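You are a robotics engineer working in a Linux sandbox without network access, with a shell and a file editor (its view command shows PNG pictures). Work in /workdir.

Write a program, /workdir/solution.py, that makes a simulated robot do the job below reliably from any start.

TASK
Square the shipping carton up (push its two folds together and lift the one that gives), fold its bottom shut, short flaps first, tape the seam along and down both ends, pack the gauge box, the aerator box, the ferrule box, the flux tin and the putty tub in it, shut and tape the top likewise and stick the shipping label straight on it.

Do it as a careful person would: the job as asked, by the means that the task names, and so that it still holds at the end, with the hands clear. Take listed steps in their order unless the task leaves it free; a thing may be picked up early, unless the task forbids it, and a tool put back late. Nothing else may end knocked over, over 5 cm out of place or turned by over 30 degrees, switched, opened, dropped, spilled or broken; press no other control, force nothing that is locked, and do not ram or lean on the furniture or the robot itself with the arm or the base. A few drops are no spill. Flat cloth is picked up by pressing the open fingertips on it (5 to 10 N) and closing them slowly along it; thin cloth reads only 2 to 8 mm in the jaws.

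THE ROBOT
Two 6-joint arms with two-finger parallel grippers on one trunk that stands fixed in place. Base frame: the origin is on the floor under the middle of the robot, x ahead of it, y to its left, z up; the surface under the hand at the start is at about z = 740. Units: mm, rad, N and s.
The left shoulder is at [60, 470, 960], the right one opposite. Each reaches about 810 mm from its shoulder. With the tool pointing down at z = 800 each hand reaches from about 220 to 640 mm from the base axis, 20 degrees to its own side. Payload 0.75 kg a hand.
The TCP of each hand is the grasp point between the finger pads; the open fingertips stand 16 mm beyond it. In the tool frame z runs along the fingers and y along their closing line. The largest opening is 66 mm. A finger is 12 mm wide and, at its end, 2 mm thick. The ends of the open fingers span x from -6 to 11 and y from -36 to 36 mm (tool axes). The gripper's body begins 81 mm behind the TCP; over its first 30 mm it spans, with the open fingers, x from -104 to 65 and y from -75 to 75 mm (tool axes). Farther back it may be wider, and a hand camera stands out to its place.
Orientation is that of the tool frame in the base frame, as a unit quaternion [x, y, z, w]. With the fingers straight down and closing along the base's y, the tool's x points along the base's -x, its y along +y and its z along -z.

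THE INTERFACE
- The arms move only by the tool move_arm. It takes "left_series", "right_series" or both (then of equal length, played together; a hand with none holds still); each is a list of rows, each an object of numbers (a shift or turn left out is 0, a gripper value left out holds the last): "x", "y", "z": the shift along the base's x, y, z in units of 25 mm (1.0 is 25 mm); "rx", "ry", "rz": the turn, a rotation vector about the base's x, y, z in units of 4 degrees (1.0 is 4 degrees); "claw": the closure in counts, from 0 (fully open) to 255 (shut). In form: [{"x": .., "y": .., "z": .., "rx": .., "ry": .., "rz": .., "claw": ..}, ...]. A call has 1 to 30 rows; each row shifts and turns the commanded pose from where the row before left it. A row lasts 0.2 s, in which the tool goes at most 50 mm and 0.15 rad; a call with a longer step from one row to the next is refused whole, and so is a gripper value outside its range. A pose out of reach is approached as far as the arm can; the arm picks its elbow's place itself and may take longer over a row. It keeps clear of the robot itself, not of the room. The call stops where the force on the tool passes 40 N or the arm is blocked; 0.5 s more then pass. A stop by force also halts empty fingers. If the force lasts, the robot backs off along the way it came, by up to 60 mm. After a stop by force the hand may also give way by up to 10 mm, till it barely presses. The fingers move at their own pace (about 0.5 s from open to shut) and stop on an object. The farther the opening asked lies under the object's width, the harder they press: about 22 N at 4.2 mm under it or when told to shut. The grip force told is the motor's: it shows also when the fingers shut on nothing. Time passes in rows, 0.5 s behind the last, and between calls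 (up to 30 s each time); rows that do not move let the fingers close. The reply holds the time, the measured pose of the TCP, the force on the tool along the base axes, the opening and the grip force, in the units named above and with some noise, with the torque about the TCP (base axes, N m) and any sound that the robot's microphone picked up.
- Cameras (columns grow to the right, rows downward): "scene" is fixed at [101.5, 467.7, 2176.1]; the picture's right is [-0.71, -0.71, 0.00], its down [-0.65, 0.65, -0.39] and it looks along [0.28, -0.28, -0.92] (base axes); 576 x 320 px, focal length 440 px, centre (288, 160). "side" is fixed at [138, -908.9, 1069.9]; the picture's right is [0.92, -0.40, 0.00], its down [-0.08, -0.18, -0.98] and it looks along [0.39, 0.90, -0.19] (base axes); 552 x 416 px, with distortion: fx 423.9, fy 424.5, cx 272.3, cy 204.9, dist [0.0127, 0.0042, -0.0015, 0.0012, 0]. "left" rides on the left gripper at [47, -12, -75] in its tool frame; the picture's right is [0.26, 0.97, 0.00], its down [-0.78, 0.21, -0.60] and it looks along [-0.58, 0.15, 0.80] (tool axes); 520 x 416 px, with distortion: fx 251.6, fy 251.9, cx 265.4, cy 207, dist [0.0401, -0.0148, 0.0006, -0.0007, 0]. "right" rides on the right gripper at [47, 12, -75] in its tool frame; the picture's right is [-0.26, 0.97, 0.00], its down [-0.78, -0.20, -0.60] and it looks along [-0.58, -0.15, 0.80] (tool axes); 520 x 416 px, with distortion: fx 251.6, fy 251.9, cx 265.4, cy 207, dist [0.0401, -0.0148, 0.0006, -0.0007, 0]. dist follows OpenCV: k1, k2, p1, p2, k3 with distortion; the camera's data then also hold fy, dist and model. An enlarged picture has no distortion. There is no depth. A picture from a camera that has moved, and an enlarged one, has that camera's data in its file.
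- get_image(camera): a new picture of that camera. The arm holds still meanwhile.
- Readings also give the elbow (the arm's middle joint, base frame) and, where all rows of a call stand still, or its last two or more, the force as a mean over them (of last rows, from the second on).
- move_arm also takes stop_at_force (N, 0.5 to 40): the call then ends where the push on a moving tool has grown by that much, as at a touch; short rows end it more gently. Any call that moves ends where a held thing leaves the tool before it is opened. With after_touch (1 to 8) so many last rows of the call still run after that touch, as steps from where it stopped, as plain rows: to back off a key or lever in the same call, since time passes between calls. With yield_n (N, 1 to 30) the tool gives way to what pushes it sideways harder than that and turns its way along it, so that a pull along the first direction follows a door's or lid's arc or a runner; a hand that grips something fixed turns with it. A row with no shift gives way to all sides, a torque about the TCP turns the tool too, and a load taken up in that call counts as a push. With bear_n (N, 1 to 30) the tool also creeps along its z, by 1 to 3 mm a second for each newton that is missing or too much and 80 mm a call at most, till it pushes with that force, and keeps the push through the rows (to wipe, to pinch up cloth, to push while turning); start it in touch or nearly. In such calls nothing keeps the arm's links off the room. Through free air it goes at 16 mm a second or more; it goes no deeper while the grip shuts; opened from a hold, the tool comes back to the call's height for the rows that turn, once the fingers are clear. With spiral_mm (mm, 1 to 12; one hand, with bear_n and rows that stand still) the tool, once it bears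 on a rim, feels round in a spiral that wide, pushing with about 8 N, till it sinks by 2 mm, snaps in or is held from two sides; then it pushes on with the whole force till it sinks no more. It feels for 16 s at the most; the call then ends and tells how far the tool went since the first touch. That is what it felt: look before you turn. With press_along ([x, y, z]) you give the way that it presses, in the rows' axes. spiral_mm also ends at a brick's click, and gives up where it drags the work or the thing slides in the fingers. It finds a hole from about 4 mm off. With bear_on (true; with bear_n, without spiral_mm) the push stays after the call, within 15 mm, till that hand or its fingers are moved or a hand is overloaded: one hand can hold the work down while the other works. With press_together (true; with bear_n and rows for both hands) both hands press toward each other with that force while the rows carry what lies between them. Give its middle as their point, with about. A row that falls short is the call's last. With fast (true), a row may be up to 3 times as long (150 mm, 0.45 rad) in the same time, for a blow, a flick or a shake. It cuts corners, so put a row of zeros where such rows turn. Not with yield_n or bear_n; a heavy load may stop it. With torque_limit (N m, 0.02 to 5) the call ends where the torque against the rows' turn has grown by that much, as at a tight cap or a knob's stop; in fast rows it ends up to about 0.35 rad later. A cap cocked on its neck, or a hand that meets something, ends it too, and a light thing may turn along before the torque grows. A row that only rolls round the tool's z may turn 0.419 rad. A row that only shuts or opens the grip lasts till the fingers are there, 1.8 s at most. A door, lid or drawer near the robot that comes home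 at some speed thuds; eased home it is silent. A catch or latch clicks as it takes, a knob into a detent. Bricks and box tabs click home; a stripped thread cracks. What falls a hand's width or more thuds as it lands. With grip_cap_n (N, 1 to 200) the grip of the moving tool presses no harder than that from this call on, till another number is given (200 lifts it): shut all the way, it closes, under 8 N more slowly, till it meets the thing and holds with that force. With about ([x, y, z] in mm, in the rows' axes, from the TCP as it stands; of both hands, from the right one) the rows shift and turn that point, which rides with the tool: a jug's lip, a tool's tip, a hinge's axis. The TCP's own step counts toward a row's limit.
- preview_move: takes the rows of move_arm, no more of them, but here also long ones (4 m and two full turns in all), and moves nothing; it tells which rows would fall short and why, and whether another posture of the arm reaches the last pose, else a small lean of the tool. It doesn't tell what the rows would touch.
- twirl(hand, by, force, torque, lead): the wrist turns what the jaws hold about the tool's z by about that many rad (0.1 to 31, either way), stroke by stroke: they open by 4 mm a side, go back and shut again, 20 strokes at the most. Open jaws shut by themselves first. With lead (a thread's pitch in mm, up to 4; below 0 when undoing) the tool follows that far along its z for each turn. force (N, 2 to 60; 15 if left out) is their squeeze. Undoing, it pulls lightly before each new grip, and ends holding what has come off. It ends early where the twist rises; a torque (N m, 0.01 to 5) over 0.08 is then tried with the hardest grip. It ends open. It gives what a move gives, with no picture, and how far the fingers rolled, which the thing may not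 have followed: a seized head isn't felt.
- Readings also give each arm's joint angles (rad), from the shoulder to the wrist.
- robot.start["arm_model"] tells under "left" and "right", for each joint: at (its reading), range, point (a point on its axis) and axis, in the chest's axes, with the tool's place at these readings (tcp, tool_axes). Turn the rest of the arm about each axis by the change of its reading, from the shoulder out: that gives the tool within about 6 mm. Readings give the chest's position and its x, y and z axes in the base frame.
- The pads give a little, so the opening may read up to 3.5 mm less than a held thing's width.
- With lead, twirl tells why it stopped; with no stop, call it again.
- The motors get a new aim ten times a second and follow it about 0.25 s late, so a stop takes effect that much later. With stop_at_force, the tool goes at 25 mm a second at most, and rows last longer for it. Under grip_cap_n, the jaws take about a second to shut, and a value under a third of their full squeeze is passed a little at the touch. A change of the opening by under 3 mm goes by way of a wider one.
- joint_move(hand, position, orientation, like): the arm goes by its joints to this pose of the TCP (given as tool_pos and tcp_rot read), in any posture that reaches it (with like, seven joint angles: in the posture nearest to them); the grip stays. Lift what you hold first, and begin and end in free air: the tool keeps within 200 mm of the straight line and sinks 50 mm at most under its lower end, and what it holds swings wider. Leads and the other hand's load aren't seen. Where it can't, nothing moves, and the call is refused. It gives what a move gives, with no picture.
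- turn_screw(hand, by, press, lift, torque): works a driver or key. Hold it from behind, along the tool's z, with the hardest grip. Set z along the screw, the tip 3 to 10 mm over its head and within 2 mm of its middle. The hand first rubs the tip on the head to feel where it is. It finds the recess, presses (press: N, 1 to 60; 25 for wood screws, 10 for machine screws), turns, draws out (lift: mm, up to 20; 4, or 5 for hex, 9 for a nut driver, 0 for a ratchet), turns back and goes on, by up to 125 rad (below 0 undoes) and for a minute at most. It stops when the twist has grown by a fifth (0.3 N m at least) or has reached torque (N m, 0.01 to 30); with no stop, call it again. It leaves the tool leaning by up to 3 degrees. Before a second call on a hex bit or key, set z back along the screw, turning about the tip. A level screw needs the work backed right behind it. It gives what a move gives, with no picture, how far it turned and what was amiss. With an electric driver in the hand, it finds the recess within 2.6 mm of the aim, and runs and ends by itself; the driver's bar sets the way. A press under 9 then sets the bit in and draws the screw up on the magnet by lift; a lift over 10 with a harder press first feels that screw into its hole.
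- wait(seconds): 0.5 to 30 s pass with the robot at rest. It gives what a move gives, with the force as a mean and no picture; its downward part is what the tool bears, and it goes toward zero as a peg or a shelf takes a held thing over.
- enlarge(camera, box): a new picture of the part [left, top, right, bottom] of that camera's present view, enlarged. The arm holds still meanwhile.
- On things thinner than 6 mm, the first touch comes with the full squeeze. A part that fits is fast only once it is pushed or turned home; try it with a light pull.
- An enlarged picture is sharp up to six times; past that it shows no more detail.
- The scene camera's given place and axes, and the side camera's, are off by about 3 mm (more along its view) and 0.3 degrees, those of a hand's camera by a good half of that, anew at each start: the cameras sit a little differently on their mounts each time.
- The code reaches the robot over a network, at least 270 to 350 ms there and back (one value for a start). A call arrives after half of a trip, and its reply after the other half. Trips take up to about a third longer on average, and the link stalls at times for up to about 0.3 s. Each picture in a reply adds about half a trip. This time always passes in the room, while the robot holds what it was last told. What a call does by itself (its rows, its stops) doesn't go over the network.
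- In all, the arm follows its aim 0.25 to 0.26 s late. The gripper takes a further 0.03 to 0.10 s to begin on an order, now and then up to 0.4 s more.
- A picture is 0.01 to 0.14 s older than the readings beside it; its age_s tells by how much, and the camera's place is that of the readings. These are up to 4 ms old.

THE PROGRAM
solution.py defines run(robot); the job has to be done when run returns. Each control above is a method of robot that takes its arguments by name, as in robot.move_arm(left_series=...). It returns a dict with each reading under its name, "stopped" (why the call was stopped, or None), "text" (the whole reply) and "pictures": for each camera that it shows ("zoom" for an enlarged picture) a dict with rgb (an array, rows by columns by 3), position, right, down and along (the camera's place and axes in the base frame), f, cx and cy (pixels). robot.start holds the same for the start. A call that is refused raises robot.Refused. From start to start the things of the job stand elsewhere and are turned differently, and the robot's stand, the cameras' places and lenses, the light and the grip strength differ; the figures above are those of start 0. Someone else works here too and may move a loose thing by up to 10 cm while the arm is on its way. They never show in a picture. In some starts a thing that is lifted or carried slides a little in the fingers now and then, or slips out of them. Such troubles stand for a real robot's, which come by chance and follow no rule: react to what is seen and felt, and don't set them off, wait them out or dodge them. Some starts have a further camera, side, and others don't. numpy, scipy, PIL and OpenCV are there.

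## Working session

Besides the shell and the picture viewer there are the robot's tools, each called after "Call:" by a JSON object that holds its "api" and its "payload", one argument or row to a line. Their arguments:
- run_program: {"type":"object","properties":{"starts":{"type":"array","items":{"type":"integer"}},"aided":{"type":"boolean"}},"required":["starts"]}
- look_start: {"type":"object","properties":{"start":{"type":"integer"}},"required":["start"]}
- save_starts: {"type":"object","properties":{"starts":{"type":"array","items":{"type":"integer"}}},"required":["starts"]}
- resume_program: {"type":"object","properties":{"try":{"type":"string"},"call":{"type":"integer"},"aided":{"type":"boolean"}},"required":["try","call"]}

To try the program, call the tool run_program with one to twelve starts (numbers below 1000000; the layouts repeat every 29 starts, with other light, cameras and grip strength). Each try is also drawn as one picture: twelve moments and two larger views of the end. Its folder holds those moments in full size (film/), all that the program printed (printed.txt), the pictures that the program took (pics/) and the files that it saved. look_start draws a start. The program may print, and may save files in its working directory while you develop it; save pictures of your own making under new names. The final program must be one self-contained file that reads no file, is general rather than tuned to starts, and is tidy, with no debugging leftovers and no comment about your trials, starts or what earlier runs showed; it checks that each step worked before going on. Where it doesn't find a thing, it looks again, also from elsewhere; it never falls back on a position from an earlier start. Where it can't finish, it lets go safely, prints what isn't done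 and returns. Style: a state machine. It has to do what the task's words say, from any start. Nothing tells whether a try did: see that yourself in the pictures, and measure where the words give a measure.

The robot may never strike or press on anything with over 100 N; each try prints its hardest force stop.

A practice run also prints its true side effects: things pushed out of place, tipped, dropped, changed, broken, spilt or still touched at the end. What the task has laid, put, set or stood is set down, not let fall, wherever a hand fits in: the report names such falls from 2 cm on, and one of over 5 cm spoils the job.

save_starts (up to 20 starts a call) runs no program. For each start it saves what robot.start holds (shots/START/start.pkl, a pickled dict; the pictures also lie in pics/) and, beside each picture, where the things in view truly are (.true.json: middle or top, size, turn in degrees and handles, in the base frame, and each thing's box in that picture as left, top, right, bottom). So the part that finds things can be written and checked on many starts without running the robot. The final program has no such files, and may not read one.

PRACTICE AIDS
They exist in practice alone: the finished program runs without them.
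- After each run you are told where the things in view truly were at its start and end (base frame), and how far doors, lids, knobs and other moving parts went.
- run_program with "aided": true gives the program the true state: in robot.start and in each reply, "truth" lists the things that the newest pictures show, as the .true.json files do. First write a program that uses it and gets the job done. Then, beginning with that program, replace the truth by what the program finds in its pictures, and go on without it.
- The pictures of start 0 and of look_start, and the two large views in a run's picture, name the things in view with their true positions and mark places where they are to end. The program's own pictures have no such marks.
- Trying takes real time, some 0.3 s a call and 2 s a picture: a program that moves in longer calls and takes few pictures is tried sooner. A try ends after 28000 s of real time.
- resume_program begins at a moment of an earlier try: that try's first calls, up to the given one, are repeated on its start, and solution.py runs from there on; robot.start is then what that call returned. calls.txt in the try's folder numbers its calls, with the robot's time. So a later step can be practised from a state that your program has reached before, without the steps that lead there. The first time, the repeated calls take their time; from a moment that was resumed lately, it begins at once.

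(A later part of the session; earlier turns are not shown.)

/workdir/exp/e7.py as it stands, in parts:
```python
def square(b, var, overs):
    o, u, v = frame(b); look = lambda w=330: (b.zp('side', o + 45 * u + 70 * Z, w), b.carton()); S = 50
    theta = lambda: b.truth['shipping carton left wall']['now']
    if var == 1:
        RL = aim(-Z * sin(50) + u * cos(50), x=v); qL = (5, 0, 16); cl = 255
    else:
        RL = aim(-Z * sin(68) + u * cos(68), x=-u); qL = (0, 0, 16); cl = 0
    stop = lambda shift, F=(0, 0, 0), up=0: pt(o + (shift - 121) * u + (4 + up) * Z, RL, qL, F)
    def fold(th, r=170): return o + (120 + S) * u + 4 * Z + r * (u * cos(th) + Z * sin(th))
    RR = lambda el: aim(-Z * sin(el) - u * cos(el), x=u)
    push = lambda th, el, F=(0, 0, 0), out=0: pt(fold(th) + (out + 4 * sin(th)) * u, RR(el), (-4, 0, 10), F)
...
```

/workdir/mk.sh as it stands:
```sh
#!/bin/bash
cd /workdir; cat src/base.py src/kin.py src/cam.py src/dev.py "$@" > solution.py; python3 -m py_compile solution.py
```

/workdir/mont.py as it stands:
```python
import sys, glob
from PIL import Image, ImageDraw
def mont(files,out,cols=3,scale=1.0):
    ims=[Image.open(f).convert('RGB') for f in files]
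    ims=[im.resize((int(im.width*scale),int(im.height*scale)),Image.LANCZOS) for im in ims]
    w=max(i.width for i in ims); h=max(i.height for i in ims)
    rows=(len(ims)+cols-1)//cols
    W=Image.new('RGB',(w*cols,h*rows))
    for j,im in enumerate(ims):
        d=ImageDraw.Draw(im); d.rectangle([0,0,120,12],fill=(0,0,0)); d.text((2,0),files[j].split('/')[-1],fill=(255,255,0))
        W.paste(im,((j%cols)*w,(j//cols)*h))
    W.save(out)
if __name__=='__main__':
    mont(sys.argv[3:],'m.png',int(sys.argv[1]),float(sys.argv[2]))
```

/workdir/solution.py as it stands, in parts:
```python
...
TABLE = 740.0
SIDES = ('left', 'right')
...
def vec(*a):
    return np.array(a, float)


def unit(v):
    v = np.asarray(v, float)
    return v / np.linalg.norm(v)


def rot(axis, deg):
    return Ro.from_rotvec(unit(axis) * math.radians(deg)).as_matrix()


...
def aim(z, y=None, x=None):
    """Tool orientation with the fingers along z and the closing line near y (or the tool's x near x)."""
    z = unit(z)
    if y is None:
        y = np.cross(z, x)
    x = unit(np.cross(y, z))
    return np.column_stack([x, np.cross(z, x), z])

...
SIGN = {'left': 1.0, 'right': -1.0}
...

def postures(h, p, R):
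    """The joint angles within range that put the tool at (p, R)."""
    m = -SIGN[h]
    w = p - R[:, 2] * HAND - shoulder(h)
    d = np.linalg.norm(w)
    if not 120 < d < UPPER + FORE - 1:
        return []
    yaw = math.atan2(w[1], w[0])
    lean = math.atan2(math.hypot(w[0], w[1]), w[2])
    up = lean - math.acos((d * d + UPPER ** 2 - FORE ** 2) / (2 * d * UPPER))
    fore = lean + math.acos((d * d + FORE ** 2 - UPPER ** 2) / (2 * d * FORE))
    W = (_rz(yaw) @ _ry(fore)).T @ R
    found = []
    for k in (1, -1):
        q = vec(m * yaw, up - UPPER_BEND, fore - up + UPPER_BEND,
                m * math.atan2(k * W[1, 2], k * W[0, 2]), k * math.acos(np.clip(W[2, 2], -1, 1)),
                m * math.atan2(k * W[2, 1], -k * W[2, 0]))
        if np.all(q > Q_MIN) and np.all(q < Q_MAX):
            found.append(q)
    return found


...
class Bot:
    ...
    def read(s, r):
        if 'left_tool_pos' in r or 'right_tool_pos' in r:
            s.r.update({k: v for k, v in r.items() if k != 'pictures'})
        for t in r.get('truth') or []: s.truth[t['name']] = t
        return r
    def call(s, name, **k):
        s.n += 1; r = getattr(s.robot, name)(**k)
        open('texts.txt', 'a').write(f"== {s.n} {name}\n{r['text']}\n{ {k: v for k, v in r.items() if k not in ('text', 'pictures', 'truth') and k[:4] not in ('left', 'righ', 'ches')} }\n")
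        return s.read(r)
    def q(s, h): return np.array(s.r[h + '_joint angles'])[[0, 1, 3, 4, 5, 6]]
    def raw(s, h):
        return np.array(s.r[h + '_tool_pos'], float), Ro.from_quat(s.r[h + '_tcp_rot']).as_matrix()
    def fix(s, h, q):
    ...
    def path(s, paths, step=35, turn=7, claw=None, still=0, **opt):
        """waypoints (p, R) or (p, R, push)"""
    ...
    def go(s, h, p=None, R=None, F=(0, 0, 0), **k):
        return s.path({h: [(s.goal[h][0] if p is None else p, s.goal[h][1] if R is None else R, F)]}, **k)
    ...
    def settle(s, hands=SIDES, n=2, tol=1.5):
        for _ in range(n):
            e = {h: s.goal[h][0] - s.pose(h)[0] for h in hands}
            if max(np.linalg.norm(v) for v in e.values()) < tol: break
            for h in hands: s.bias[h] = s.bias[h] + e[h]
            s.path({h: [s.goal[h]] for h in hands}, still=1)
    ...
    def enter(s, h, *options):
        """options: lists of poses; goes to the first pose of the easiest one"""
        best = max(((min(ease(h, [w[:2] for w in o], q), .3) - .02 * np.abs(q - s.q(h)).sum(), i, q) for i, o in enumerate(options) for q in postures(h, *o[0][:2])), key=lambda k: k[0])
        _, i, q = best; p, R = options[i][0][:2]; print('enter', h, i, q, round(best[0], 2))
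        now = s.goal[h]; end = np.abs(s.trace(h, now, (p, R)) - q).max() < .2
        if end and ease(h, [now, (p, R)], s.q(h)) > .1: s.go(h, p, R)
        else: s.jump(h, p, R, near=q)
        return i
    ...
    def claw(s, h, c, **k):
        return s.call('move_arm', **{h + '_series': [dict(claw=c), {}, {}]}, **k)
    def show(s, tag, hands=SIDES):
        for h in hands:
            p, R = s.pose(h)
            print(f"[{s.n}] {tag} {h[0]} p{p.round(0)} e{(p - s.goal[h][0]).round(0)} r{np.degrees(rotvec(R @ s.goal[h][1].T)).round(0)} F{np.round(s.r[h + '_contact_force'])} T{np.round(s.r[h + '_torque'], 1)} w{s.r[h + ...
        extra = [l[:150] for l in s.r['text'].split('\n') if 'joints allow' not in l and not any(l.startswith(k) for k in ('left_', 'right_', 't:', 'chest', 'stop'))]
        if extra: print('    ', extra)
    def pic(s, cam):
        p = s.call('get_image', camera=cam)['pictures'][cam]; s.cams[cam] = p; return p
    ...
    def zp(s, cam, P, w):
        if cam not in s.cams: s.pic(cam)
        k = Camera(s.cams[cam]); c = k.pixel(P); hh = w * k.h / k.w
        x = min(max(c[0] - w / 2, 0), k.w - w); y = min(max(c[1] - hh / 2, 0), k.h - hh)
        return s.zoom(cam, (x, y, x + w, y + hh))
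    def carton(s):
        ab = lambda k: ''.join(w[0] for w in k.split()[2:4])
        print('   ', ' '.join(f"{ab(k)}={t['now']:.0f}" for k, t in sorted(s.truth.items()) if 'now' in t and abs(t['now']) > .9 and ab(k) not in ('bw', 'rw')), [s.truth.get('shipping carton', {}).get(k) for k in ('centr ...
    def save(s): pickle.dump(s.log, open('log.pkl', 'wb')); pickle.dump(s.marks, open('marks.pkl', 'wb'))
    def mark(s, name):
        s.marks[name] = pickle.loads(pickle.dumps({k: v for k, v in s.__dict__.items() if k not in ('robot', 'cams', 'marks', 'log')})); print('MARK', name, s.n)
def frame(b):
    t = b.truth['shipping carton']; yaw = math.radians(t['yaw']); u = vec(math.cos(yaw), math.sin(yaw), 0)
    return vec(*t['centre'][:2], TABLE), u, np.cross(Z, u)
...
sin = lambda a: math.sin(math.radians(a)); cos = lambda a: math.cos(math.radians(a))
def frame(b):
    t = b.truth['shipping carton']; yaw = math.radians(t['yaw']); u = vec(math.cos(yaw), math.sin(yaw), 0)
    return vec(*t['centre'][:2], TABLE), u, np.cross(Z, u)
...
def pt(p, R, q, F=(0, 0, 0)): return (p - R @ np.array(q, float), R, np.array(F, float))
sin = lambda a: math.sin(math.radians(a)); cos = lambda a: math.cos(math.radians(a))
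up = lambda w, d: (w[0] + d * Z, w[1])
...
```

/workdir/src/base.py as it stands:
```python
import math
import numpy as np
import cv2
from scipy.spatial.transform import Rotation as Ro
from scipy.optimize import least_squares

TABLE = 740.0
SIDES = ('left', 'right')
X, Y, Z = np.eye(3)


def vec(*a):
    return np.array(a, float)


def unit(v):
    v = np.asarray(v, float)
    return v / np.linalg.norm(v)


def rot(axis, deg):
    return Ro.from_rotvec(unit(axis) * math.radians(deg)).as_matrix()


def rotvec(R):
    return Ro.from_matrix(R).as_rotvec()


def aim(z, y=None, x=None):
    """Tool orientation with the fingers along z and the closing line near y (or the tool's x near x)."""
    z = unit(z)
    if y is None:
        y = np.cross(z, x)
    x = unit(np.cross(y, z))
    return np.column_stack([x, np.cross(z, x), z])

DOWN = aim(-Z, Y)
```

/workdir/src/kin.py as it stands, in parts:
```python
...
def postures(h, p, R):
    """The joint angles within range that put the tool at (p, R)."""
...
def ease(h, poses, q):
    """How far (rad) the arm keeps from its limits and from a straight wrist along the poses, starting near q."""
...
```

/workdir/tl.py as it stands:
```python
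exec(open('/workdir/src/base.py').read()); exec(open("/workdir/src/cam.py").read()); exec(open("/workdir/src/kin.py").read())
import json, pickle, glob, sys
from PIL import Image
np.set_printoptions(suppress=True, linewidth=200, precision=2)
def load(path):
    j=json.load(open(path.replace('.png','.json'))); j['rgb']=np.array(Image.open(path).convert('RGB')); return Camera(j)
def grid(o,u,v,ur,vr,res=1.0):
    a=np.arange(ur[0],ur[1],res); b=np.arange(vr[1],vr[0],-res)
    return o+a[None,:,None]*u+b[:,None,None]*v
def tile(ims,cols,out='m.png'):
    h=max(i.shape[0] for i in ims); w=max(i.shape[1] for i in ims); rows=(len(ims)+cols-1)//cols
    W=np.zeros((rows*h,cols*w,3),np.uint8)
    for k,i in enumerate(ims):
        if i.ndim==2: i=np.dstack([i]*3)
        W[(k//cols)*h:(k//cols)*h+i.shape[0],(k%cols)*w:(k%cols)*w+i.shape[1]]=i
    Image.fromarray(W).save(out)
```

```bash
cd /workdir; ls pics | head -30 | tr '\n' ' '; for d in runs/*; do echo $d $(ls $d/pics/*.png 2>/dev/null | wc -l); done; cat exp/e6.py | tail -50 | cut -c1-250; df -h /workdir | tail -1
```

```text
runs/003_start0 0
runs/004_start0 0
runs/005_start18 0
runs/006_start18 0
runs/007_start18 0
runs/008_start15 0
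runs/008_start18 0
runs/008_start7 0
runs/009_start15 0
runs/009_start18 0
runs/009_start7 0
runs/010_start15 0
runs/010_start18 0
runs/011_start15 17
runs/011_start18 19
runs/011_start7 17
runs/012_start15 13
runs/012_start18 17
runs/012_start7 17
runs/013_start15 22
runs/013_start18 22
runs/014_start15 7
runs/015_start15 2
    b.go(h, P - R[:, 2] * 30 + 50 * Z, R); b.settle([h]); b.go(h, P, step=10); b.settle([h]); b.claw(h, 255); b.show('shut', [h])
    b.by(h, (0, 0, 120), step=10, still=3); b.pic('scene'); t = b.truth['red tape gun']; print(t)
    p1, R1 = b.pose(h); G = rot(Z, t['yaw']) @ rot(Y, t['tilt']); roller = R1.T @ (np.array(t['centre']) + G @ vec(141.5, -50.5, 0) - p1); Gt = R1.T @ G
    print(roller, Gt); b.point[h] = roller
    def at(c, n, w, phi, F=(0, 0, 0)):
        gu = rot(w, -phi) @ n; R = np.column_stack([gu, np.cross(w, gu), w]) @ Gt.T
        return (c - R @ roller, R, F)
    RL = aim(-Z * sin(50) + cu * cos(50), x=-cu)
    b.go('left', *tip(o + 60 * Z, RL)); b.go('left', *tip(o + 18 * Z, RL, -15 * Z), step=8)
    w = -cv; c0 = o + 270 * cu + 0 * cv + (13.7 + 12) * Z; t = -cu
    def look(c, wd=130):
        b.zp('side', c + 20 * Z, wd); print('   ', {k: (v if 'gun' not in k else (v['centre'], v['yaw'], v['tilt'])) for k, v in b.truth.items() if 'tape' in k})
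    b.path({h: [at(vec(540, -350, 900), -Z, w, 10), at(c0 + 20 * Z, -Z, w, 10)]}, step=25, turn=5); b.settle([h]); b.show('above', [h]); look(c0)
    b.go(h, *at(c0, -Z, w, 10, -8 * Z), step=4, still=4); b.show('press', [h]); look(c0)
    for d in (20, 50, 90):
        b.go(h, *at(c0 + d * t, -Z, w, 10, -8 * Z), step=5, still=2); b.show(f'roll{d}', [h])
    c = c0 + 90 * t; look(c - 40 * t); b.zp('scene', c, 130)
    b.go(h, *at(c + 30 * Z + 40 * t, -Z, w, 10), step=6, still=2); b.show('lift', [h]); look(c)
    for phi in (45, 70, 90):
        b.go(h, *at(c + (30 + (phi - 45) * .8) * Z + (40 + phi * .5) * t, -Z, w, phi), step=6, turn=3, still=2); b.show(f'phi{phi}', [h]); look(c + 30 * t, 170)
    b.go(h, *at(c + 170 * Z + 60 * t, -Z, w, 45), step=10, still=2); b.show('away', [h]); look(c, 200); b.zp('scene', c, 130); b.pic('left')
def stiff(b):
    h = 'right'; b.claw(h, 255); P = vec(400, -335, TABLE)
    for z, x in ((-Z, -X), (unit([0, 1, -1.3]), -Y), (unit([1, .3, -1.3]), -X)):
        R = aim(z, x=x); p = P - 16 * z
        b.go(h, p + 40 * Z, R); b.go(h, p + 8 * Z, still=2)
        for d in ((0, 0, -6), (0, 0, -11), (15, 15, -11), (25, -5, -11), (-20, -20, -11), (-15, 10, -11), (0, 0, -11), (0, 0, 10)):
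            b.go(h, p + vec(*d), step=6, still=2)
        b.by(h, (0, 0, 40))
def label(b):
    h = 'right'; t = b.truth['shipping label']; c = np.array(t['centre']); a = vec(cos(t['yaw'] + 90), sin(t['yaw'] + 90), 0); s = np.cross(Z, a)
    z = a * cos(22) - Z * sin(22); R = aim(z, x=-s); P = c - 47 * a
    b.by(h, (0, 0, 80)); b.go(h, P - 70 * a + 60 * Z, R, claw={h: 130}); b.go(h, P - 50 * a + 2 * Z); b.settle([h]); b.pic(h)
    b.go(h, P, step=8); b.settle([h]); b.pic(h); b.claw(h, 255); b.show('shut', [h]); b.pic(h)
    b.by(h, 15 * Z - 10 * a, step=4, still=2); b.show('up', [h]); b.pic(h); print(b.truth['shipping label'])
    b.by(h, 50 * Z - 100 * a, step=8, still=2); b.show('off', [h]); b.pic(h); print(b.truth['shipping label'])
    o, u, v = frame(b); R2 = rot(Z, 90) @ R; a2 = rot(Z, 90) @ a
    b.go(h, o + 200 * u + 100 * Z, R2, step=20); b.pic(h); b.zp('side', o + 150 * u + 60 * Z, 150); print(b.truth['shipping label'])
    R3 = aim(a2 * cos(45) - Z * sin(45), x=-np.cross(Z, a2))
    b.go(h, o + 200 * u + 34 * Z, R3, step=5); b.show('laid', [h]); b.pic(h); b.zp('side', o + 150 * u + 30 * Z, 150); print(b.truth['shipping label'])
    RL = aim(-Z * sin(65) + u * cos(65), x=-u)
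    b.go('left', *tip(o + 115 * u + 70 * Z, RL), claw={'left': 100}); b.go('left', *tip(o + 115 * u + 18 * Z, RL, -10 * Z), step=5); b.pic(h)
    b.claw(h, 170); b.pic(h); b.by(h, 40 * u, step=4, still=1); b.show('out'); b.pic(h); b.by('left', 60 * Z); b.pic(h); print(b.truth['shipping label'])
def run(robot):
    b = Bot(robot)
    try:
        if b.key == (465, 8): square(b, (125, 145))
        elif b.key == (475, 35): stiff(b); label(b)
        else: gun(b)
    finally: b.save()
/dev/vda        252G  1.7G   80G   3% /
```

```bash
cd /workdir; ls runs/012_start15/pics/*.png runs/011_start15/pics/*.png | xargs -n1 basename | tr '\n' ' '; python3 mont.py 3 0.7 $(ls runs/011_start15/pics/*.png | grep -v /000_ | head -12)
```

```text
000_left.png 000_right.png 000_scene.png 000_side.png 002_right.png 014_scene.png 024_zoom.png 026_zoom.png 032_zoom.png 033_zoom.png 035_zoom.png 038_zoom.png 040_zoom.png 042_zoom.png 045_zoom.png 046_zoom.png 047_left.png 000_left.png 000_right.png 000_scene.png 000_side.png 011_zoom.png 015_zoom.png 017_zoom.png 020_zoom.png 022_zoom.png 024_zoom.png 027_zoom.png 029_zoom.png 032_zoom.png 
```

View /workdir/m.png

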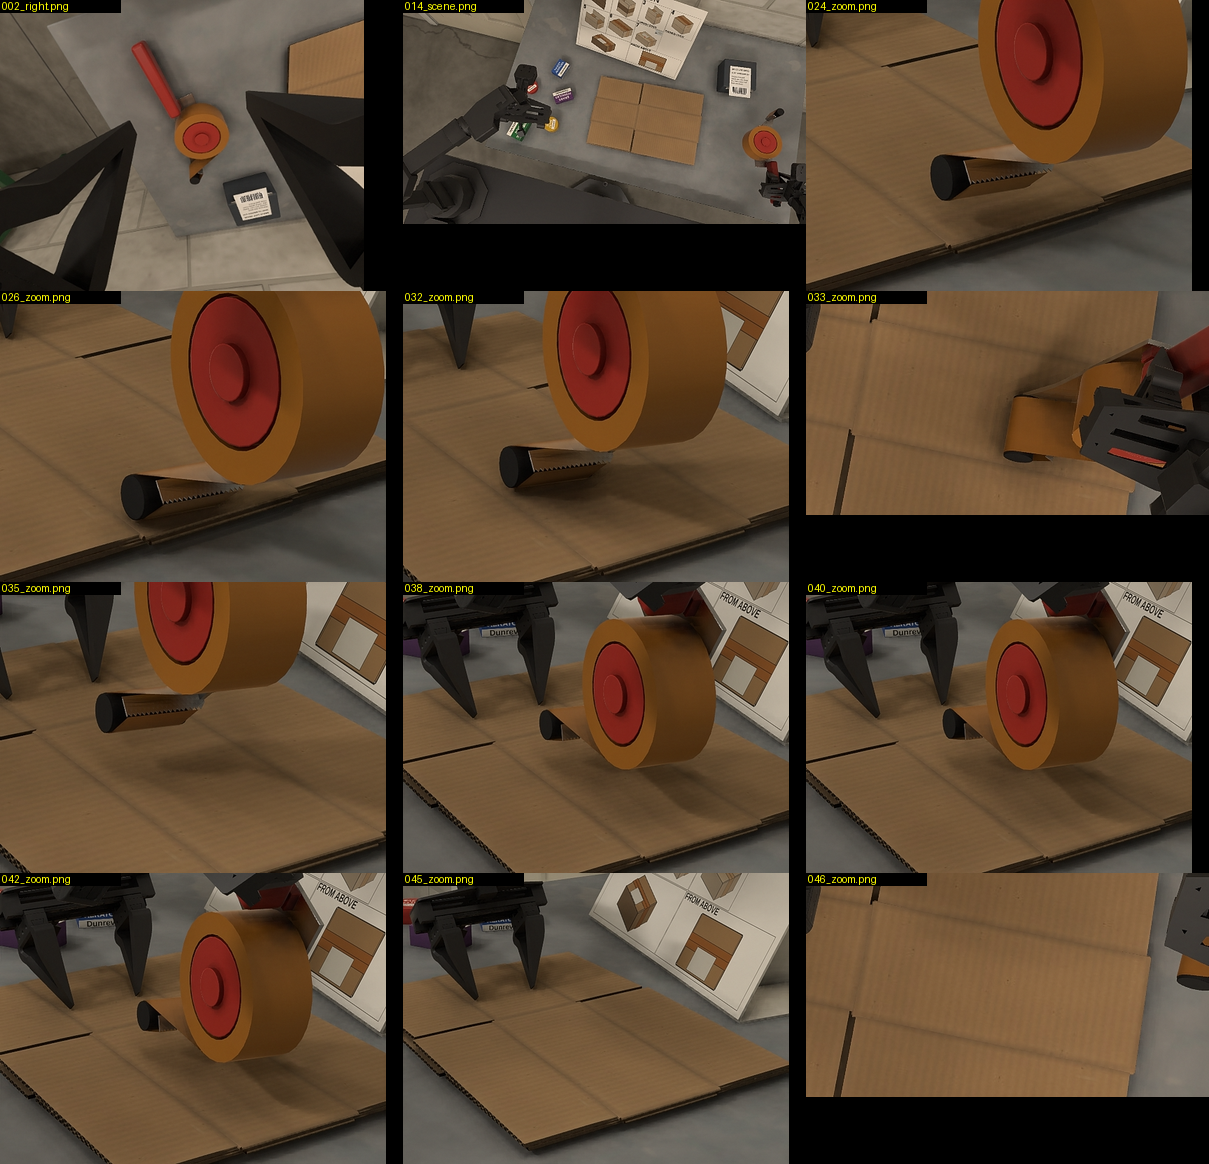

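```bash
cd /workdir; cat > exp/sq2.py <<'EOF'
def theta(b): b.pic('scene'); b.carton(); return b.truth['shipping carton left wall']['now']
def spread(b, forces, top, hold, S=30):
    o, u, v = frame(b)
    RL = aim(-Z * sin(50) + u * cos(50), x=v)
    stop = lambda shift, F=(0, 0, 0), up=0: pt(o + (shift - 121) * u + (4 + up) * Z, RL, (5, 0, 16), F)
    def fold(th, r=170): return o + (120 + S) * u + 4 * Z + r * (u * cos(th) + Z * sin(th))
    RR = lambda el: aim(-Z * sin(el) - u * cos(el), x=u)
    push = lambda th, el, F=(0, 0, 0), out=0, r=170: pt(fold(th, r) + out * u + 4 * min(1, th / 40) * (u * sin(th) - Z * cos(th)), RR(el), (-4, 0, 10), F)
    b.enter('left', [up(stop(-10), 150), stop(0), stop(S)]); b.enter('right', [up(push(2, 60, out=15), 150), push(2, 60), push(2, 82), push(70, 45), push(100, 40)])
    b.path({'left': [stop(-10, up=20)], 'right': [up(push(2, 60, out=15), 20)]}, claw={'left': 255}); b.settle()
    b.path({'left': [stop(-10, -2 * Z)], 'right': [up(push(2, 60, out=15), 1)]}, step=8, still=1)
    b.go('left', *stop(S, -2 * Z + 3 * u), step=10); b.go('left', *stop(S, -18 * Z + 10 * u), step=10, still=1)
    diag = lambda th, f: -f * unit((240 + 170 * cos(th)) * u + 170 * sin(th) * Z)
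    for F in forces:
        b.path({'right': [push(2, 60, out=10), push(2, 60, -4 * u)]}, step=6, still=1)
        b.path({'right': [push(th, el, -f * F * u) for f, th, el in ((.7, 3, 62), (1, 4, 66), (1, 6, 72), (1, 8, 76), (.9, 12, 76))]}, step=5, turn=2, still=1); b.show(f'pushed{F}', ['right'])
        if theta(b) > 6: break
        b.go('right', *push(12, 76, out=15))
    A = [t for t in (18, 28, 38, 50, 62, 72, 80, 90, 100, 110) if t <= top]
    arc = lambda t: push(t, np.interp(t, [12, 38], [76, 45]), diag(t, np.interp(t, [18, 38, 70, 100], [6, 2, 3, 5])), r=np.interp(t, [30, 60], [170, 158]))
    b.path({'right': [arc(t) for t in A]}, step=10, still=1); b.show('arc', ['right']); b.zp('side', o + 45 * u + 70 * Z, 330); b.carton()
    if hold: b.call('wait', seconds=hold)
    b.path({'right': [push(t, 45, r=150) for t in np.linspace(top, 25, 6)[1:]] + [push(22, 45, r=190)], 'left': [stop(S, -4 * Z)]}, step=12)
    b.path({'right': [up(push(22, 45, r=190), 120)], 'left': [stop(S - 15, up=20), stop(S - 40, up=150)]}); theta(b)
def flap(h, A, M, th, be, s=105, r=62, back=0, tool=None):
    u, v, k = M.T; d = u * cos(th) + k * sin(th); n = (k * cos(th) - u * sin(th)) * SIGN[h]; tb = be if tool is None else tool
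    R = aim(v * cos(tb) - n * sin(tb), x=-d)
    return (A + (h == 'right') * 233 * u + s * d + 1.75 * n - 47.5 * v + r * (n * sin(be) - v * cos(be)) - back * R[:, 2], R)
def stand(b, C1, a1, over=138):
    th = b.truth['shipping carton left wall']['now']; o, u, v = frame(b); A = o - 116.5 * u + 3.5 * Z; M = np.column_stack([u, v, Z])
    look = lambda P, w=330: (b.zp('side', P, w), b.carton())
    da = math.degrees(math.atan2(np.cross(u, vec(cos(a1), sin(a1), 0))[2], u @ vec(cos(a1), sin(a1), 0)))
    def turned(h, k, th=90, lift=0, back=0):
        N = rot(Z, da * k) @ rot(u, -90 * k) @ M; c = o + (C1 - o) * k; c[2] = TABLE + lift + 136 * sin(90 * k) + 85 * cos(90 * k)
        return flap(h, c - 116.5 * N[:, 0] - 81.5 * (N[:, 0] * cos(th) + N[:, 2] * sin(th)), N, th, 15, back=back)
    tilt = np.interp(th, [20, 60], [35, 15]); t1 = max(th, 62)
    first = lambda back: flap('left', A, M, th, 0, r=78, back=back, tool=tilt)
    rest = lambda h: [turned(h, k, lift=15) for k in (0, .3, .6, 1)] + [turned(h, 1, over, 15)]
    b.enter('left', [up(first(50), 100), first(50), first(0), flap('left', A, M, t1, 15)] + rest('left'))
    b.go('left', *first(45), claw={'left': 70}); b.settle(['left']); b.go('left', *first(0), step=8, still=1); b.show('in', ['left']); look(o - 100 * v + 50 * Z, 200)
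    b.go('left', *flap('left', A, M, th, tilt * .6, tool=tilt, r=68), step=8); b.claw('left', 255); b.show('shut', ['left'])
    b.path({'left': [flap('left', A, M, t, np.interp(t, [th, t1 + .1], [tilt, 15]), r=66) for t in np.linspace(th, t1, 5)]}, step=12, still=1); b.show('raised', ['left']); look(o + 50 * Z)
    second = lambda back: flap('right', A, M, t1, 0, r=62, back=back, tool=15)
    b.enter('right', [up(second(70), 80), second(70), second(0)] + rest('right'))
    b.go('right', *second(60), claw={'right': 0}); b.settle(['right']); b.go('right', *second(0), step=10); b.go('right', *flap('right', A, M, t1, 15), claw={'right': 255}, step=5, still=2); b.show('both'); look(o + 50 * Z)
    both = lambda *a, **k: {h: [turned(h, *a, **k)] for h in SIDES}
    b.path({h: [flap(h, A + 10 * Z, M, 90, 15)] + [turned(h, k, lift=15) for k in (.15, .3, .5)] for h in SIDES}, step=15, turn=5); b.show('half'); look(C1 + 140 * Z)
    b.path({h: [turned(h, k, lift=15) for k in (.7, .85, 1)] for h in SIDES}, step=15, turn=5); b.show('hang'); look(C1 + 140 * Z)
    b.path({h: [turned(h, 1, t, 15) for t in np.linspace(90, over, 5)] for h in SIDES}, step=15, turn=5, still=2); b.show('over'); theta(b)
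    b.path({h: [turned(h, 1, t, 15) for t in np.linspace(over, 90, 5)] for h in SIDES}, step=15, turn=5)
    b.path(both(1, lift=-2), step=5, still=1); b.path(both(1, lift=-2), claw={h: 100 for h in SIDES}, still=2); b.path(both(1, back=50), step=15); look(C1 + 140 * Z); b.mark('upright')
EOF
cat > exp/e10.py <<'EOF'
def run(robot):
    b = Bot(robot)
    try:
        spread(b, *{(488, -7): ((9, 13, 16), 80, 30), (465, 8): ((6, 11, 16), 110, 0), (475, 35): ((13, 16), 80, 0)}[b.key])
        stand(b, vec(400, -80, TABLE), -55)
    finally: b.save()
EOF
sed -i '/^def run(robot)/,$d' exp/e9.py
cat > dry.py <<'EOF'
"""Kinematic dry run of solution.py with the start's truth."""
import sys, pickle, json, numpy as np, os
from scipy.spatial.transform import Rotation as Ro
S = int(sys.argv[1]); ns = {}; exec(open('/workdir/solution.py').read(), ns)
st = pickle.load(open(f'/workdir/shots/{S}/start.pkl', 'rb')); st['truth'] = json.load(open(f'/workdir/shots/{S}/pics/000_scene.true.json'))['things']
os.makedirs('/tmp/dry', exist_ok=True); os.chdir('/tmp/dry')
class Rob:
    start = st; Refused = Exception
    def __init__(s): s.r = {k: v for k, v in st.items()}; s.r['stopped'] = None; s.r['text'] = ''; s.t = 0
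    def put(s, h, p, R, q=None):
        q = np.array(s.r[h + '_joint angles'])[[0, 1, 3, 4, 5, 6]] if q is None else q; f = ns['postures'](h, p, R)
        if f: q = min(f, key=lambda k: np.abs(k - q).sum())
        s.r[h + '_tool_pos'] = p; s.r[h + '_tcp_rot'] = Ro.from_matrix(R).as_quat(); s.r[h + '_joint angles'] = np.insert(q, 2, 0)
    def move_arm(s, **k):
        for h in ('left', 'right'):
            for w in k.get(h + '_series', []):
                s.put(h, np.array(s.r[h + '_tool_pos']) + 25 * np.array([w.get(a, 0) for a in 'xyz']), Ro.from_rotvec(np.radians([4 * w.get('r' + a, 0) for a in 'xyz'])).as_matrix() @ Ro.from_quat(s.r[h + '_tcp_rot']).as_matrix())
        return dict(s.r)
    def joint_move(s, hand, position, orientation, like): s.put(hand, np.array(position), Ro.from_quat(orientation).as_matrix(), np.array(like)[[0, 1, 3, 4, 5, 6]]); return dict(s.r)
    def get_image(s, camera):
        for t in st['truth']:
            if t['name'].endswith('left wall'): t['now'] = float(sys.argv[2]) if len(sys.argv) > 2 else 25
        return dict(s.r, pictures={camera: st['pictures'].get(camera, st['pictures']['scene'])})
    def enlarge(s, camera, box): return dict(s.r, pictures={'zoom': None})
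    def wait(s, seconds): return dict(s.r)
ns['Bot'].show = lambda *a: None; ns['Bot'].carton = lambda *a: None
ns['run'](Rob())
EOF
./mk.sh exp/sq2.py exp/e9.py exp/e10.py; for s in 15 18 7; do python3 dry.py $s; done
```

```text
enter left 0 [ 0.47  0.48  1.57 -2.33 -0.88  0.06] 0.18
enter right 0 [ 0.05  0.43  1.58  0.57  1.2  -1.81] 0.19
enter left 0 [ 1.36  0.48  1.77 -1.38  0.95  1.01] 0.07
enter right 0 [ 1.25  0.56  2.53 -2.18  1.66 -2.71] -1.13
JUMP right [ 388.36 -162.26  847.41] [ 1.01  0.77  2.29 -2.38  1.59 -3.02] [ 1.03  0.74  2.28  0.78 -1.49  0.02]
UNREACH right [ 493.92 -164.16  997.54] [ 0.5   0.87  0.43  0.29  1.99 -0.4 ]
UNREACH right [ 487.09 -153.98  997.54] [ 0.5   0.87  0.43  0.29  1.99 -0.4 ]
MARK upright 45
enter left 0 [ 0.42  0.52  1.51 -2.35 -1.03 -0.08] 0.17
enter right 0 [ 0.1   0.17  1.98  0.63  0.97 -1.73] 0.18
enter left 0 [ 1.35  0.31  2.06 -1.59  0.81  1.16] -0.1
enter right 0 [ 1.53  0.6   2.31 -1.77  1.65 -2.9 ] -1.13
JUMP left [371.71 152.4  858.04] [ 1.09  0.67  2.34 -2.3   1.42  2.98] [ 1.07  0.68  2.36  0.81 -1.52 -0.07]
JUMP left [341.69  43.11 997.93] [ 1.    0.31  1.35  3.14 -1.24 -1.53] [0.97 0.32 1.36 0.07 1.17 1.61]
UNREACH right [ 490.86 -158.81  997.67] [ 0.56  0.9   0.38  0.2   1.99 -0.52]
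UNREACH right [ 486.91 -154.08  997.67] [ 0.56  0.9   0.38  0.2   1.99 -0.52]
MARK upright 45
enter left 0 [ 0.38  0.44  1.65 -2.31 -0.94 -0.08] 0.18
enter right 0 [ 0.15  0.34  1.73  0.6   1.07 -1.72] 0.19
enter left 0 [ 1.35  0.33  2.03 -1.5   0.89  1.14] -0.08
enter right 0 [ 1.41  0.59  2.34 -1.98  1.61 -2.86] -1.13
JUMP right [ 367.21 -122.76  842.38] [ 1.19  0.83  2.15 -2.22  1.55 -3.  ] [ 1.2   0.8   2.14  0.93 -1.51  0.03]
JUMP right [ 428.73 -170.95 1007.51] [ 0.71 -0.02  2.01  3.03 -0.35 -2.81] [0.66 0.01 1.92 0.07 0.48 0.14]
UNREACH right [ 492.84 -162.39  997.62] [ 0.53  0.89  0.39  0.23  1.99 -0.44]
UNREACH right [ 486.95 -154.02  997.62] [ 0.53  0.89  0.39  0.23  1.99 -0.44]
MARK upright 44
```

```bash
cd /workdir; cat > t8.py <<'EOF'
from tl import *
import itertools
sin = lambda a: math.sin(math.radians(a)); cos = lambda a: math.cos(math.radians(a))
def flap(h, A, M, th, be, tau, fl, s=105, r=62, back=0):
    u, v, k = M.T; d = u * cos(th) + k * sin(th); n = (k * cos(th) - u * sin(th)) * SIGN[h]
    R = aim((v * cos(be) - n * sin(be)) * cos(tau) - d * sin(tau), x=-d * fl)
    return (A + (h == 'right') * 233 * u + s * d + 1.75 * n - 47.5 * v + r * (n * sin(be) - v * cos(be)) - back * R[:, 2], R)
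def plan(h, o, a0, C1, a1, be, tau, fl, over=138):
    u = vec(cos(a0), sin(a0), 0); v = np.cross(Z, u); M = np.column_stack([u, v, Z]); A = o - 116.5 * u + 3.5 * Z
    def turned(k, th=90, lift=15):
        N = rot(Z, (a1 - a0) * k) @ rot(u, -90 * k) @ M; c = o + (C1 - o) * k; c[2] = TABLE + lift + 136 * sin(90 * k) + 85 * cos(90 * k)
        return flap(h, c - 116.5 * N[:, 0] - 81.5 * (N[:, 0] * cos(th) + N[:, 2] * sin(th)), N, th, be, tau, fl)
    P = [flap(h, A, M, 24, 35, tau, fl, back=50), flap(h, A, M, 24, 35, tau, fl), flap(h, A, M, 62, be, tau, fl)] if h == 'left' else [flap(h, A, M, 62, be, tau, fl, back=60), flap(h, A, M, 62, be, tau, fl)]
    P += [turned(k) for k in (0, .3, .6, 1)] + [turned(1, over)]
    return max([ease(h, P, q) for q in postures(h, *P[0])] + [-1])
for x0, y0, a0 in ((440, -40, -90), (490, -40, -90), (440, 0, -90), (440, -40, -70), (440, -40, -110)):
  for h in SIDES:
    res = sorted(((round(plan(h, vec(x0, y0, 740), a0, vec(390, -20, 740), -90, be, tau, fl), 2), be, tau, fl) for be in (0, 15, 30, 45) for tau in (0, 15, 30) for fl in (1, -1)), reverse=True)
    print(x0, y0, a0, h, res[:6])
EOF
OMP_NUM_THREADS=1 python3 t8.py | sed 's/np.float64//g'
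```

```text
440 -40 -90 left [((0.46), 15, 0, -1), ((0.43), 15, 15, -1), ((0.35), 15, 15, 1), ((0.27), 0, 0, 1), ((0.27), 0, 0, -1), ((0.25), 15, 30, 1)]
440 -40 -90 right [(-1.0, 45, 30, 1), (-1.0, 45, 30, -1), (-1, 45, 15, 1), (-1, 45, 15, -1), (-1, 45, 0, 1), (-1, 45, 0, -1)]
490 -40 -90 left [((0.44), 15, 0, -1), ((0.39), 15, 15, -1), ((0.36), 15, 15, 1), ((0.25), 0, 0, 1), ((0.25), 0, 0, -1), ((0.23), 15, 30, 1)]
490 -40 -90 right [(-1.0, 45, 30, 1), (-1.0, 45, 30, -1), (-1, 45, 15, 1), (-1.0, 45, 15, -1), (-1, 45, 0, 1), (-1, 45, 0, -1)]
440 0 -90 left [((0.53), 15, 15, -1), ((0.51), 15, 0, -1), ((0.34), 0, 0, -1), ((0.29), 0, 0, 1), ((0.25), 15, 30, 1), ((0.25), 15, 30, -1)]
440 0 -90 right [(-1.0, 45, 30, 1), (-1.0, 45, 30, -1), (-1, 45, 15, 1), (-1, 45, 15, -1), (-1, 45, 0, 1), (-1, 45, 0, -1)]
440 -40 -70 left [((0.27), 30, 0, 1), ((0.27), 30, 0, -1), ((0.25), 15, 0, 1), ((0.25), 15, 0, -1), ((0.11), 30, 15, 1), ((0.11), 30, 15, -1)]
440 -40 -70 right [((0.02), 45, 0, 1), ((0.01), 45, 15, 1), (-1.0, 45, 30, 1), (-1.0, 45, 30, -1), (-1.0, 45, 15, -1), (-1.0, 45, 0, -1)]
440 -40 -110 left [((0.4), 0, 0, -1), ((0.27), 15, 0, -1), ((0.23), 15, 15, -1), ((0.21), 0, 15, 1), ((0.21), 0, 15, -1), ((0.12), 0, 0, 1)]
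440 -40 -110 right [(-1.0, 45, 30, 1), (-1.0, 45, 30, -1), (-1.0, 45, 15, 1), (-1.0, 45, 15, -1), (-1, 45, 0, 1), (-1, 45, 0, -1)]
```

```bash
cd /workdir; cat > t8.py <<'EOF'
from tl import *
sin = lambda a: math.sin(math.radians(a)); cos = lambda a: math.cos(math.radians(a))
def flap(h, A, M, th, be, tau, fl, s=100, r=62, back=0):
    u, v, k = M.T; d = u * cos(th) + k * sin(th); n = (k * cos(th) - u * sin(th)) * SIGN[h]
    R = aim((v * cos(be) - n * sin(be)) * cos(tau) - d * sin(tau), x=-d * fl)
    return (A + (h == 'right') * 233 * u + s * d + 1.75 * n - 47.5 * v + r * (n * sin(be) - v * cos(be)) - back * R[:, 2], R)
def plan(h, o, a0, C1, a1, be, tau, fl, mode, over=135):
    u = vec(cos(a0), sin(a0), 0); v = np.cross(Z, u); M = np.column_stack([u, v, Z]); A = o - 116.5 * u + 3.5 * Z
    def turned(k, th=90, lift=15, yaw=0):
        N = rot(Z, (a1 - a0) * k + yaw) @ rot(u, -90 * k) @ M; c = o + (C1 - o) * k; c[2] = TABLE + lift + 136 * sin(90 * k) + 85 * cos(90 * k)
        return flap(h, c - 116.5 * N[:, 0] - 81.5 * (N[:, 0] * cos(th) + N[:, 2] * sin(th)), N, th, be, tau, fl)
    P = [flap(h, A, M, 24, 35, tau, fl, back=50), flap(h, A, M, 24, 35, tau, fl), flap(h, A, M, 62, be, tau, fl)] if h == 'left' else [flap(h, A, M, 62, be, tau, fl, back=60), flap(h, A, M, 62, be, tau, fl)]
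    if mode == 'lie': P += [turned(0), turned(0, over)]
    P += [turned(k) for k in (0, .3, .6, 1)]
    if mode == 'hang': P += [turned(1, over, yaw=-25)]
    return max([ease(h, P, q) for q in postures(h, *P[0])] + [-1])
for mode in ('none', 'lie', 'hang'):
 for x0, y0, a0 in ((440, -40, -90), (490, -40, -90), (440, -40, -75)):
  for h in SIDES:
    res = sorted(((round(float(plan(h, vec(x0, y0, 740), a0, vec(380, -20, 740), -90, be, tau, fl, mode)), 2), be, tau, fl) for be in (0, 15, 30) for tau in (0, 15, 30) for fl in (1, -1)), reverse=True)
    print(mode, x0, y0, a0, h, res[:5])
EOF
OMP_NUM_THREADS=1 python3 t8.py | sed 's/np.float64//g'
```

```text
none 440 -40 -90 left [(0.45, 15, 0, -1), (0.44, 15, 15, -1), (0.33, 15, 15, 1), (0.3, 15, 30, 1), (0.3, 15, 30, -1)]
none 440 -40 -90 right [(0.44, 0, 0, -1), (0.43, 15, 15, -1), (0.39, 0, 15, -1), (0.29, 15, 30, -1), (0.25, 15, 0, -1)]
none 490 -40 -90 left [(0.43, 15, 0, -1), (0.39, 15, 15, -1), (0.34, 15, 15, 1), (0.28, 0, 15, 1), (0.28, 0, 15, -1)]
none 490 -40 -90 right [(0.43, 0, 0, -1), (0.42, 15, 15, -1), (0.39, 0, 15, -1), (0.26, 15, 30, -1), (0.26, 15, 0, -1)]
none 440 -40 -75 left [(0.34, 30, 0, -1), (0.31, 15, 0, 1), (0.31, 15, 0, -1), (0.23, 30, 15, 1), (0.23, 30, 15, -1)]
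none 440 -40 -75 right [(0.41, 0, 0, -1), (0.38, 0, 15, -1), (0.09, 0, 30, -1), (0.03, 15, 0, -1), (-1.0, 30, 30, 1)]
lie 440 -40 -90 left [(0.44, 15, 15, -1), (0.31, 15, 0, -1), (0.3, 15, 30, -1), (0.28, 0, 15, -1), (0.26, 0, 0, -1)]
lie 440 -40 -90 right [(0.44, 0, 0, -1), (0.43, 15, 15, -1), (0.39, 0, 15, -1), (0.29, 15, 30, -1), (0.25, 15, 0, -1)]
lie 490 -40 -90 left [(0.39, 15, 15, -1), (0.3, 15, 0, -1), (0.28, 0, 15, -1), (0.24, 15, 30, -1), (0.24, 0, 0, -1)]
lie 490 -40 -90 right [(0.43, 0, 0, -1), (0.42, 15, 15, -1), (0.39, 0, 15, -1), (0.26, 15, 30, -1), (0.26, 15, 0, -1)]
lie 440 -40 -75 left [(0.23, 30, 15, -1), (0.23, 15, 15, -1), (0.23, 15, 0, -1), (0.14, 30, 0, -1), (0.11, 0, 15, -1)]
lie 440 -40 -75 right [(0.41, 0, 0, -1), (0.38, 0, 15, -1), (0.09, 0, 30, -1), (0.03, 15, 0, -1), (-1.0, 30, 30, 1)]
hang 440 -40 -90 left [(0.45, 15, 0, -1), (0.44, 15, 15, -1), (0.33, 15, 15, 1), (0.3, 15, 30, 1), (0.3, 15, 30, -1)]
hang 440 -40 -90 right [(0.44, 0, 0, -1), (0.39, 0, 15, -1), (0.25, 15, 0, -1), (0.24, 15, 30, -1), (0.23, 15, 15, -1)]
hang 490 -40 -90 left [(0.43, 15, 0, -1), (0.39, 15, 15, -1), (0.34, 15, 15, 1), (0.24, 15, 30, 1), (0.24, 15, 30, -1)]
hang 490 -40 -90 right [(0.43, 0, 0, -1), (0.39, 0, 15, -1), (0.25, 15, 0, -1), (0.24, 15, 30, -1), (0.23, 15, 15, -1)]
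hang 440 -40 -75 left [(0.34, 30, 0, -1), (0.31, 15, 0, 1), (0.31, 15, 0, -1), (0.23, 30, 15, 1), (0.23, 30, 15, -1)]
hang 440 -40 -75 right [(0.41, 0, 0, -1), (0.38, 0, 15, -1), (0.07, 0, 30, -1), (0.03, 15, 0, -1), (-1.0, 30, 30, 1)]
```

```bash
cd /workdir; python3 - <<'EOF'
s=open('exp/sq2.py').read()
s=s.replace("s=105, r=62","s=115, r=62").replace("R = aim(v * cos(tb) - n * sin(tb), x=-d)","R = aim((v * cos(tb) - n * sin(tb)) * cos(15) - d * sin(15), x=d)")
s=s.replace("def turned(h, k, th=90, lift=0, back=0):\n        N = rot(Z, da * k)","def turned(h, k, th=90, lift=0, back=0):\n        N = rot(Z, da * k - (th - 90) * .75)")
s=s.replace("N, th, 15, back=back)","N, th, 15 if h == 'left' else 15 - 10 * k, back=back)")
open('exp/sq2.py','w').write(s)
EOF
sed -i 's/vec(400, -80, TABLE), -55/vec(385, -50, TABLE), -65/' exp/e10.py
./mk.sh exp/sq2.py exp/e9.py exp/e10.py; for s in 15 18 7; do python3 dry.py $s; done
```

```text
enter left 0 [ 0.47  0.48  1.57 -2.33 -0.88  0.06] 0.18
enter right 0 [ 0.05  0.43  1.58  0.57  1.2  -1.81] 0.19
enter left 0 [ 1.37  0.63  1.39 -1.04  1.22 -2.48] 0.16
enter right 0 [ 1.15  0.19  2.67  0.78 -1.26 -2.86] -1.12
JUMP right [ 388.58 -163.62  857.46] [ 0.96  0.55  2.39  0.69 -1.18 -3.09] [ 0.99  0.52  2.36 -2.39  1.16 -0.07]
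UNREACH right [ 467.5  -147.39  999.75] [ 0.59  0.82  0.48  0.18  2.04 -2.96]
UNREACH right [ 467.5  -147.39  999.75] [ 0.59  0.82  0.48  0.18  2.04 -2.96]
UNREACH right [ 393.71 -149.39  999.75] [ 0.67  0.61  0.89  0.15  1.93 -3.1 ]
UNREACH right [ 467.5  -147.39  995.5 ] [ 0.61  0.85  0.45  0.18  2.12 -3.01]
UNREACH right [ 467.5  -147.39  982.75] [ 0.61  0.85  0.45  0.18  2.12 -3.01]
UNREACH right [ 470.87 -146.98  995.28] [ 0.61  0.85  0.45  0.18  2.12 -3.01]
MARK upright 45
enter left 0 [ 0.42  0.52  1.51 -2.35 -1.03 -0.08] 0.17
enter right 0 [ 0.1   0.17  1.98  0.63  0.97 -1.73] 0.18
enter left 0 [ 1.38  0.43  1.75 -1.15  1.04 -2.39] 0.16
enter right 0 [ 1.5   0.28  2.48  1.32 -1.35 -3.04] -1.12
JUMP right [ 341.02 -139.9   852.18] [ 1.29  0.62  2.28  1.08 -1.32 -3.03] [ 1.3   0.6   2.25 -2.02  1.23 -0.03]
UNREACH right [ 467.2  -147.52  999.76] [ 0.65  0.73  0.66  0.1   1.89 -2.88]
UNREACH right [ 467.2  -147.52  999.76] [ 0.65  0.73  0.66  0.1   1.89 -2.88]
UNREACH right [ 467.2  -147.52  999.76] [ 0.65  0.84  0.48  0.11  2.04 -2.91]
UNREACH right [ 467.2  -147.52  995.51] [ 0.65  0.84  0.48  0.11  2.04 -2.91]
UNREACH right [ 470.58 -147.11  995.29] [ 0.64  0.88  0.46  0.12  2.02 -2.9 ]
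MARK upright 45
enter left 0 [ 0.38  0.44  1.65 -2.31 -0.94 -0.08] 0.18
enter right 0 [ 0.15  0.34  1.73  0.6   1.07 -1.72] 0.19
enter left 0 [ 1.37  0.45  1.71 -1.11  1.11 -2.37] 0.17
enter right 0 [ 1.35  0.27  2.5   1.07 -1.27 -3.  ] -1.12
JUMP right [ 367.28 -124.92  852.18] [ 1.15  0.62  2.27  0.85 -1.23 -3.06] [ 1.17  0.59  2.24 -2.23  1.18 -0.05]
UNREACH right [ 467.29 -147.44  999.76] [ 0.63  0.8   0.53  0.12  1.99 -2.93]
UNREACH right [ 467.29 -147.44  999.76] [ 0.63  0.8   0.53  0.12  1.99 -2.93]
UNREACH right [ 393.5  -149.44  999.76] [ 0.7   0.6   0.91  0.09  1.89 -3.08]
UNREACH right [ 467.29 -147.44  995.51] [ 0.64  0.82  0.51  0.12  2.06 -2.99]
UNREACH right [ 467.29 -147.44  982.76] [ 0.64  0.82  0.51  0.12  2.06 -2.99]
UNREACH right [ 470.66 -147.02  995.29] [ 0.64  0.82  0.51  0.12  2.06 -2.99]
MARK upright 44
```

```bash
cd /workdir; cat > t7.py <<'EOF'
from tl import *
sin = lambda a: math.sin(math.radians(a)); cos = lambda a: math.cos(math.radians(a))
def gun(c, t, phi, gam, fl):
    w = np.cross(Z, t); gu = rot(w, -phi) @ -Z; G = np.column_stack([gu, np.cross(w, gu), w])
    return (c + G @ vec(-195, 33.5, -2), G @ aim(vec(cos(gam), 0, -sin(gam)), x=-X * fl))
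def plan(C, a, gam, fl, H):
    t = vec(cos(a), sin(a), 0); O = vec(C[0], C[1], H)
    P = [gun(O + s * t + z * Z, t, phi, gam, fl) for s, z, phi in ((-150, -50, -20), (-132, 12, -20), (-60, 12, -25), (100, 12, -35), (132, 5, -45), (135, -55, -45), (150, -55, -10))]
    return max([ease('right', P, q) for q in postures('right', *P[0])] + [-1])
for H in (930,):
 for gam in (35, 50, 70, 88):
  for fl in (1, -1):
   print('gam', gam, 'fl', fl, ' t=', list(range(90, 300, 15)))
   for C in ((380, 0), (400, -80), (460, -80), (400, -160)):
    r = [plan(C, a, gam, fl, H) for a in range(90, 300, 15)]
    if max(r) > 0: print('  ', str(C).ljust(12), ' '.join('  . ' if x < 0 else f'{x:4.2f}' for x in r))
EOF
OMP_NUM_THREADS=1 python3 t7.py
```

```text
gam 35 fl 1  t= [90, 105, 120, 135, 150, 165, 180, 195, 210, 225, 240, 255, 270, 285]
   (400, -160)    .    .    .  0.12   .    .    .  0.23 0.34   .    .    .    .    . 
gam 35 fl -1  t= [90, 105, 120, 135, 150, 165, 180, 195, 210, 225, 240, 255, 270, 285]
   (380, 0)       .    .    .    .    .  0.43   .    .    .    .    .    .    .    . 
   (400, -80)     .    .    .    .  0.75 0.73 0.53 0.15   .    .    .    .    .    . 
   (460, -80)     .    .    .    .  0.57 0.32   .    .    .    .    .    .    .    . 
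   (400, -160)    .    .    .  0.61 0.70 0.69 0.57 0.47 0.34   .    .    .    .    . 
gam 50 fl 1  t= [90, 105, 120, 135, 150, 165, 180, 195, 210, 225, 240, 255, 270, 285]
   (400, -80)     .    .    .  0.21   .    .    .    .    .    .    .    .    .    . 
   (460, -80)     .    .    .  0.06   .    .    .    .    .    .    .    .    .    . 
   (400, -160)    .    .  0.28   .    .    .    .  0.29 0.41   .    .    .    .    . 
gam 50 fl -1  t= [90, 105, 120, 135, 150, 165, 180, 195, 210, 225, 240, 255, 270, 285]
   (380, 0)       .    .    .    .  0.42 0.42 0.24   .    .    .    .    .    .    . 
   (400, -80)     .    .    .  0.37 0.39 0.33 0.17   .    .    .    .    .    .    . 
   (460, -80)     .    .    .  0.40 0.44 0.28   .    .    .    .    .    .    .    . 
   (400, -160)    .    .  0.43 0.32 0.42 0.32 0.21 0.29 0.33   .    .    .    .    . 
gam 70 fl 1  t= [90, 105, 120, 135, 150, 165, 180, 195, 210, 225, 240, 255, 270, 285]
   (380, 0)       .    .    .  0.06   .    .    .  0.29   .    .    .    .    .    . 
   (400, -80)     .    .  0.26   .    .    .    .  0.47   .    .    .    .    .    . 
   (460, -80)     .    .  0.15   .    .    .  0.17   .    .    .    .    .    .    . 
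   (400, -160)    .  0.41 0.07   .    .    .    .  0.33 0.46   .    .    .    .    . 
gam 70 fl -1  t= [90, 105, 120, 135, 150, 165, 180, 195, 210, 225, 240, 255, 270, 285]
   (380, 0)       .    .    .  0.06 0.03   .    .  0.29   .    .    .    .    .    . 
   (400, -80)     .    .  0.26   .    .    .    .  0.47   .    .    .    .    .    . 
   (460, -80)     .    .  0.15 0.02   .    .  0.17   .    .    .    .    .    .    . 
   (400, -160)    .  0.41 0.07   .    .    .    .  0.33 0.11   .    .    .    .    . 
gam 88 fl 1  t= [90, 105, 120, 135, 150, 165, 180, 195, 210, 225, 240, 255, 270, 285]
   (380, 0)       .    .    .  0.25   .    .  0.21 0.33   .    .    .    .    .    . 
   (400, -80)     .  0.04 0.36   .    .    .  0.43 0.44   .    .    .    .    .    . 
   (460, -80)     .    .  0.28   .    .  0.03 0.45   .    .    .    .    .    .    . 
   (400, -160)  0.23 0.53 0.20   .    .    .  0.31 0.35 0.28   .    .    .    .    . 
gam 88 fl -1  t= [90, 105, 120, 135, 150, 165, 180, 195, 210, 225, 240, 255, 270, 285]
   (380, 0)       .    .    .  0.25 0.26 0.32 0.49 0.33   .    .    .    .    .    . 
   (400, -80)     .  0.04 0.36 0.29 0.32 0.37 0.53 0.44   .    .    .    .    .    . 
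   (460, -80)     .    .  0.28 0.26 0.31 0.43 0.45   .    .    .    .    .    .    . 
   (400, -160)  0.23 0.53 0.29 0.31 0.34 0.39 0.31 0.31   .    .    .    .    .    . 
```

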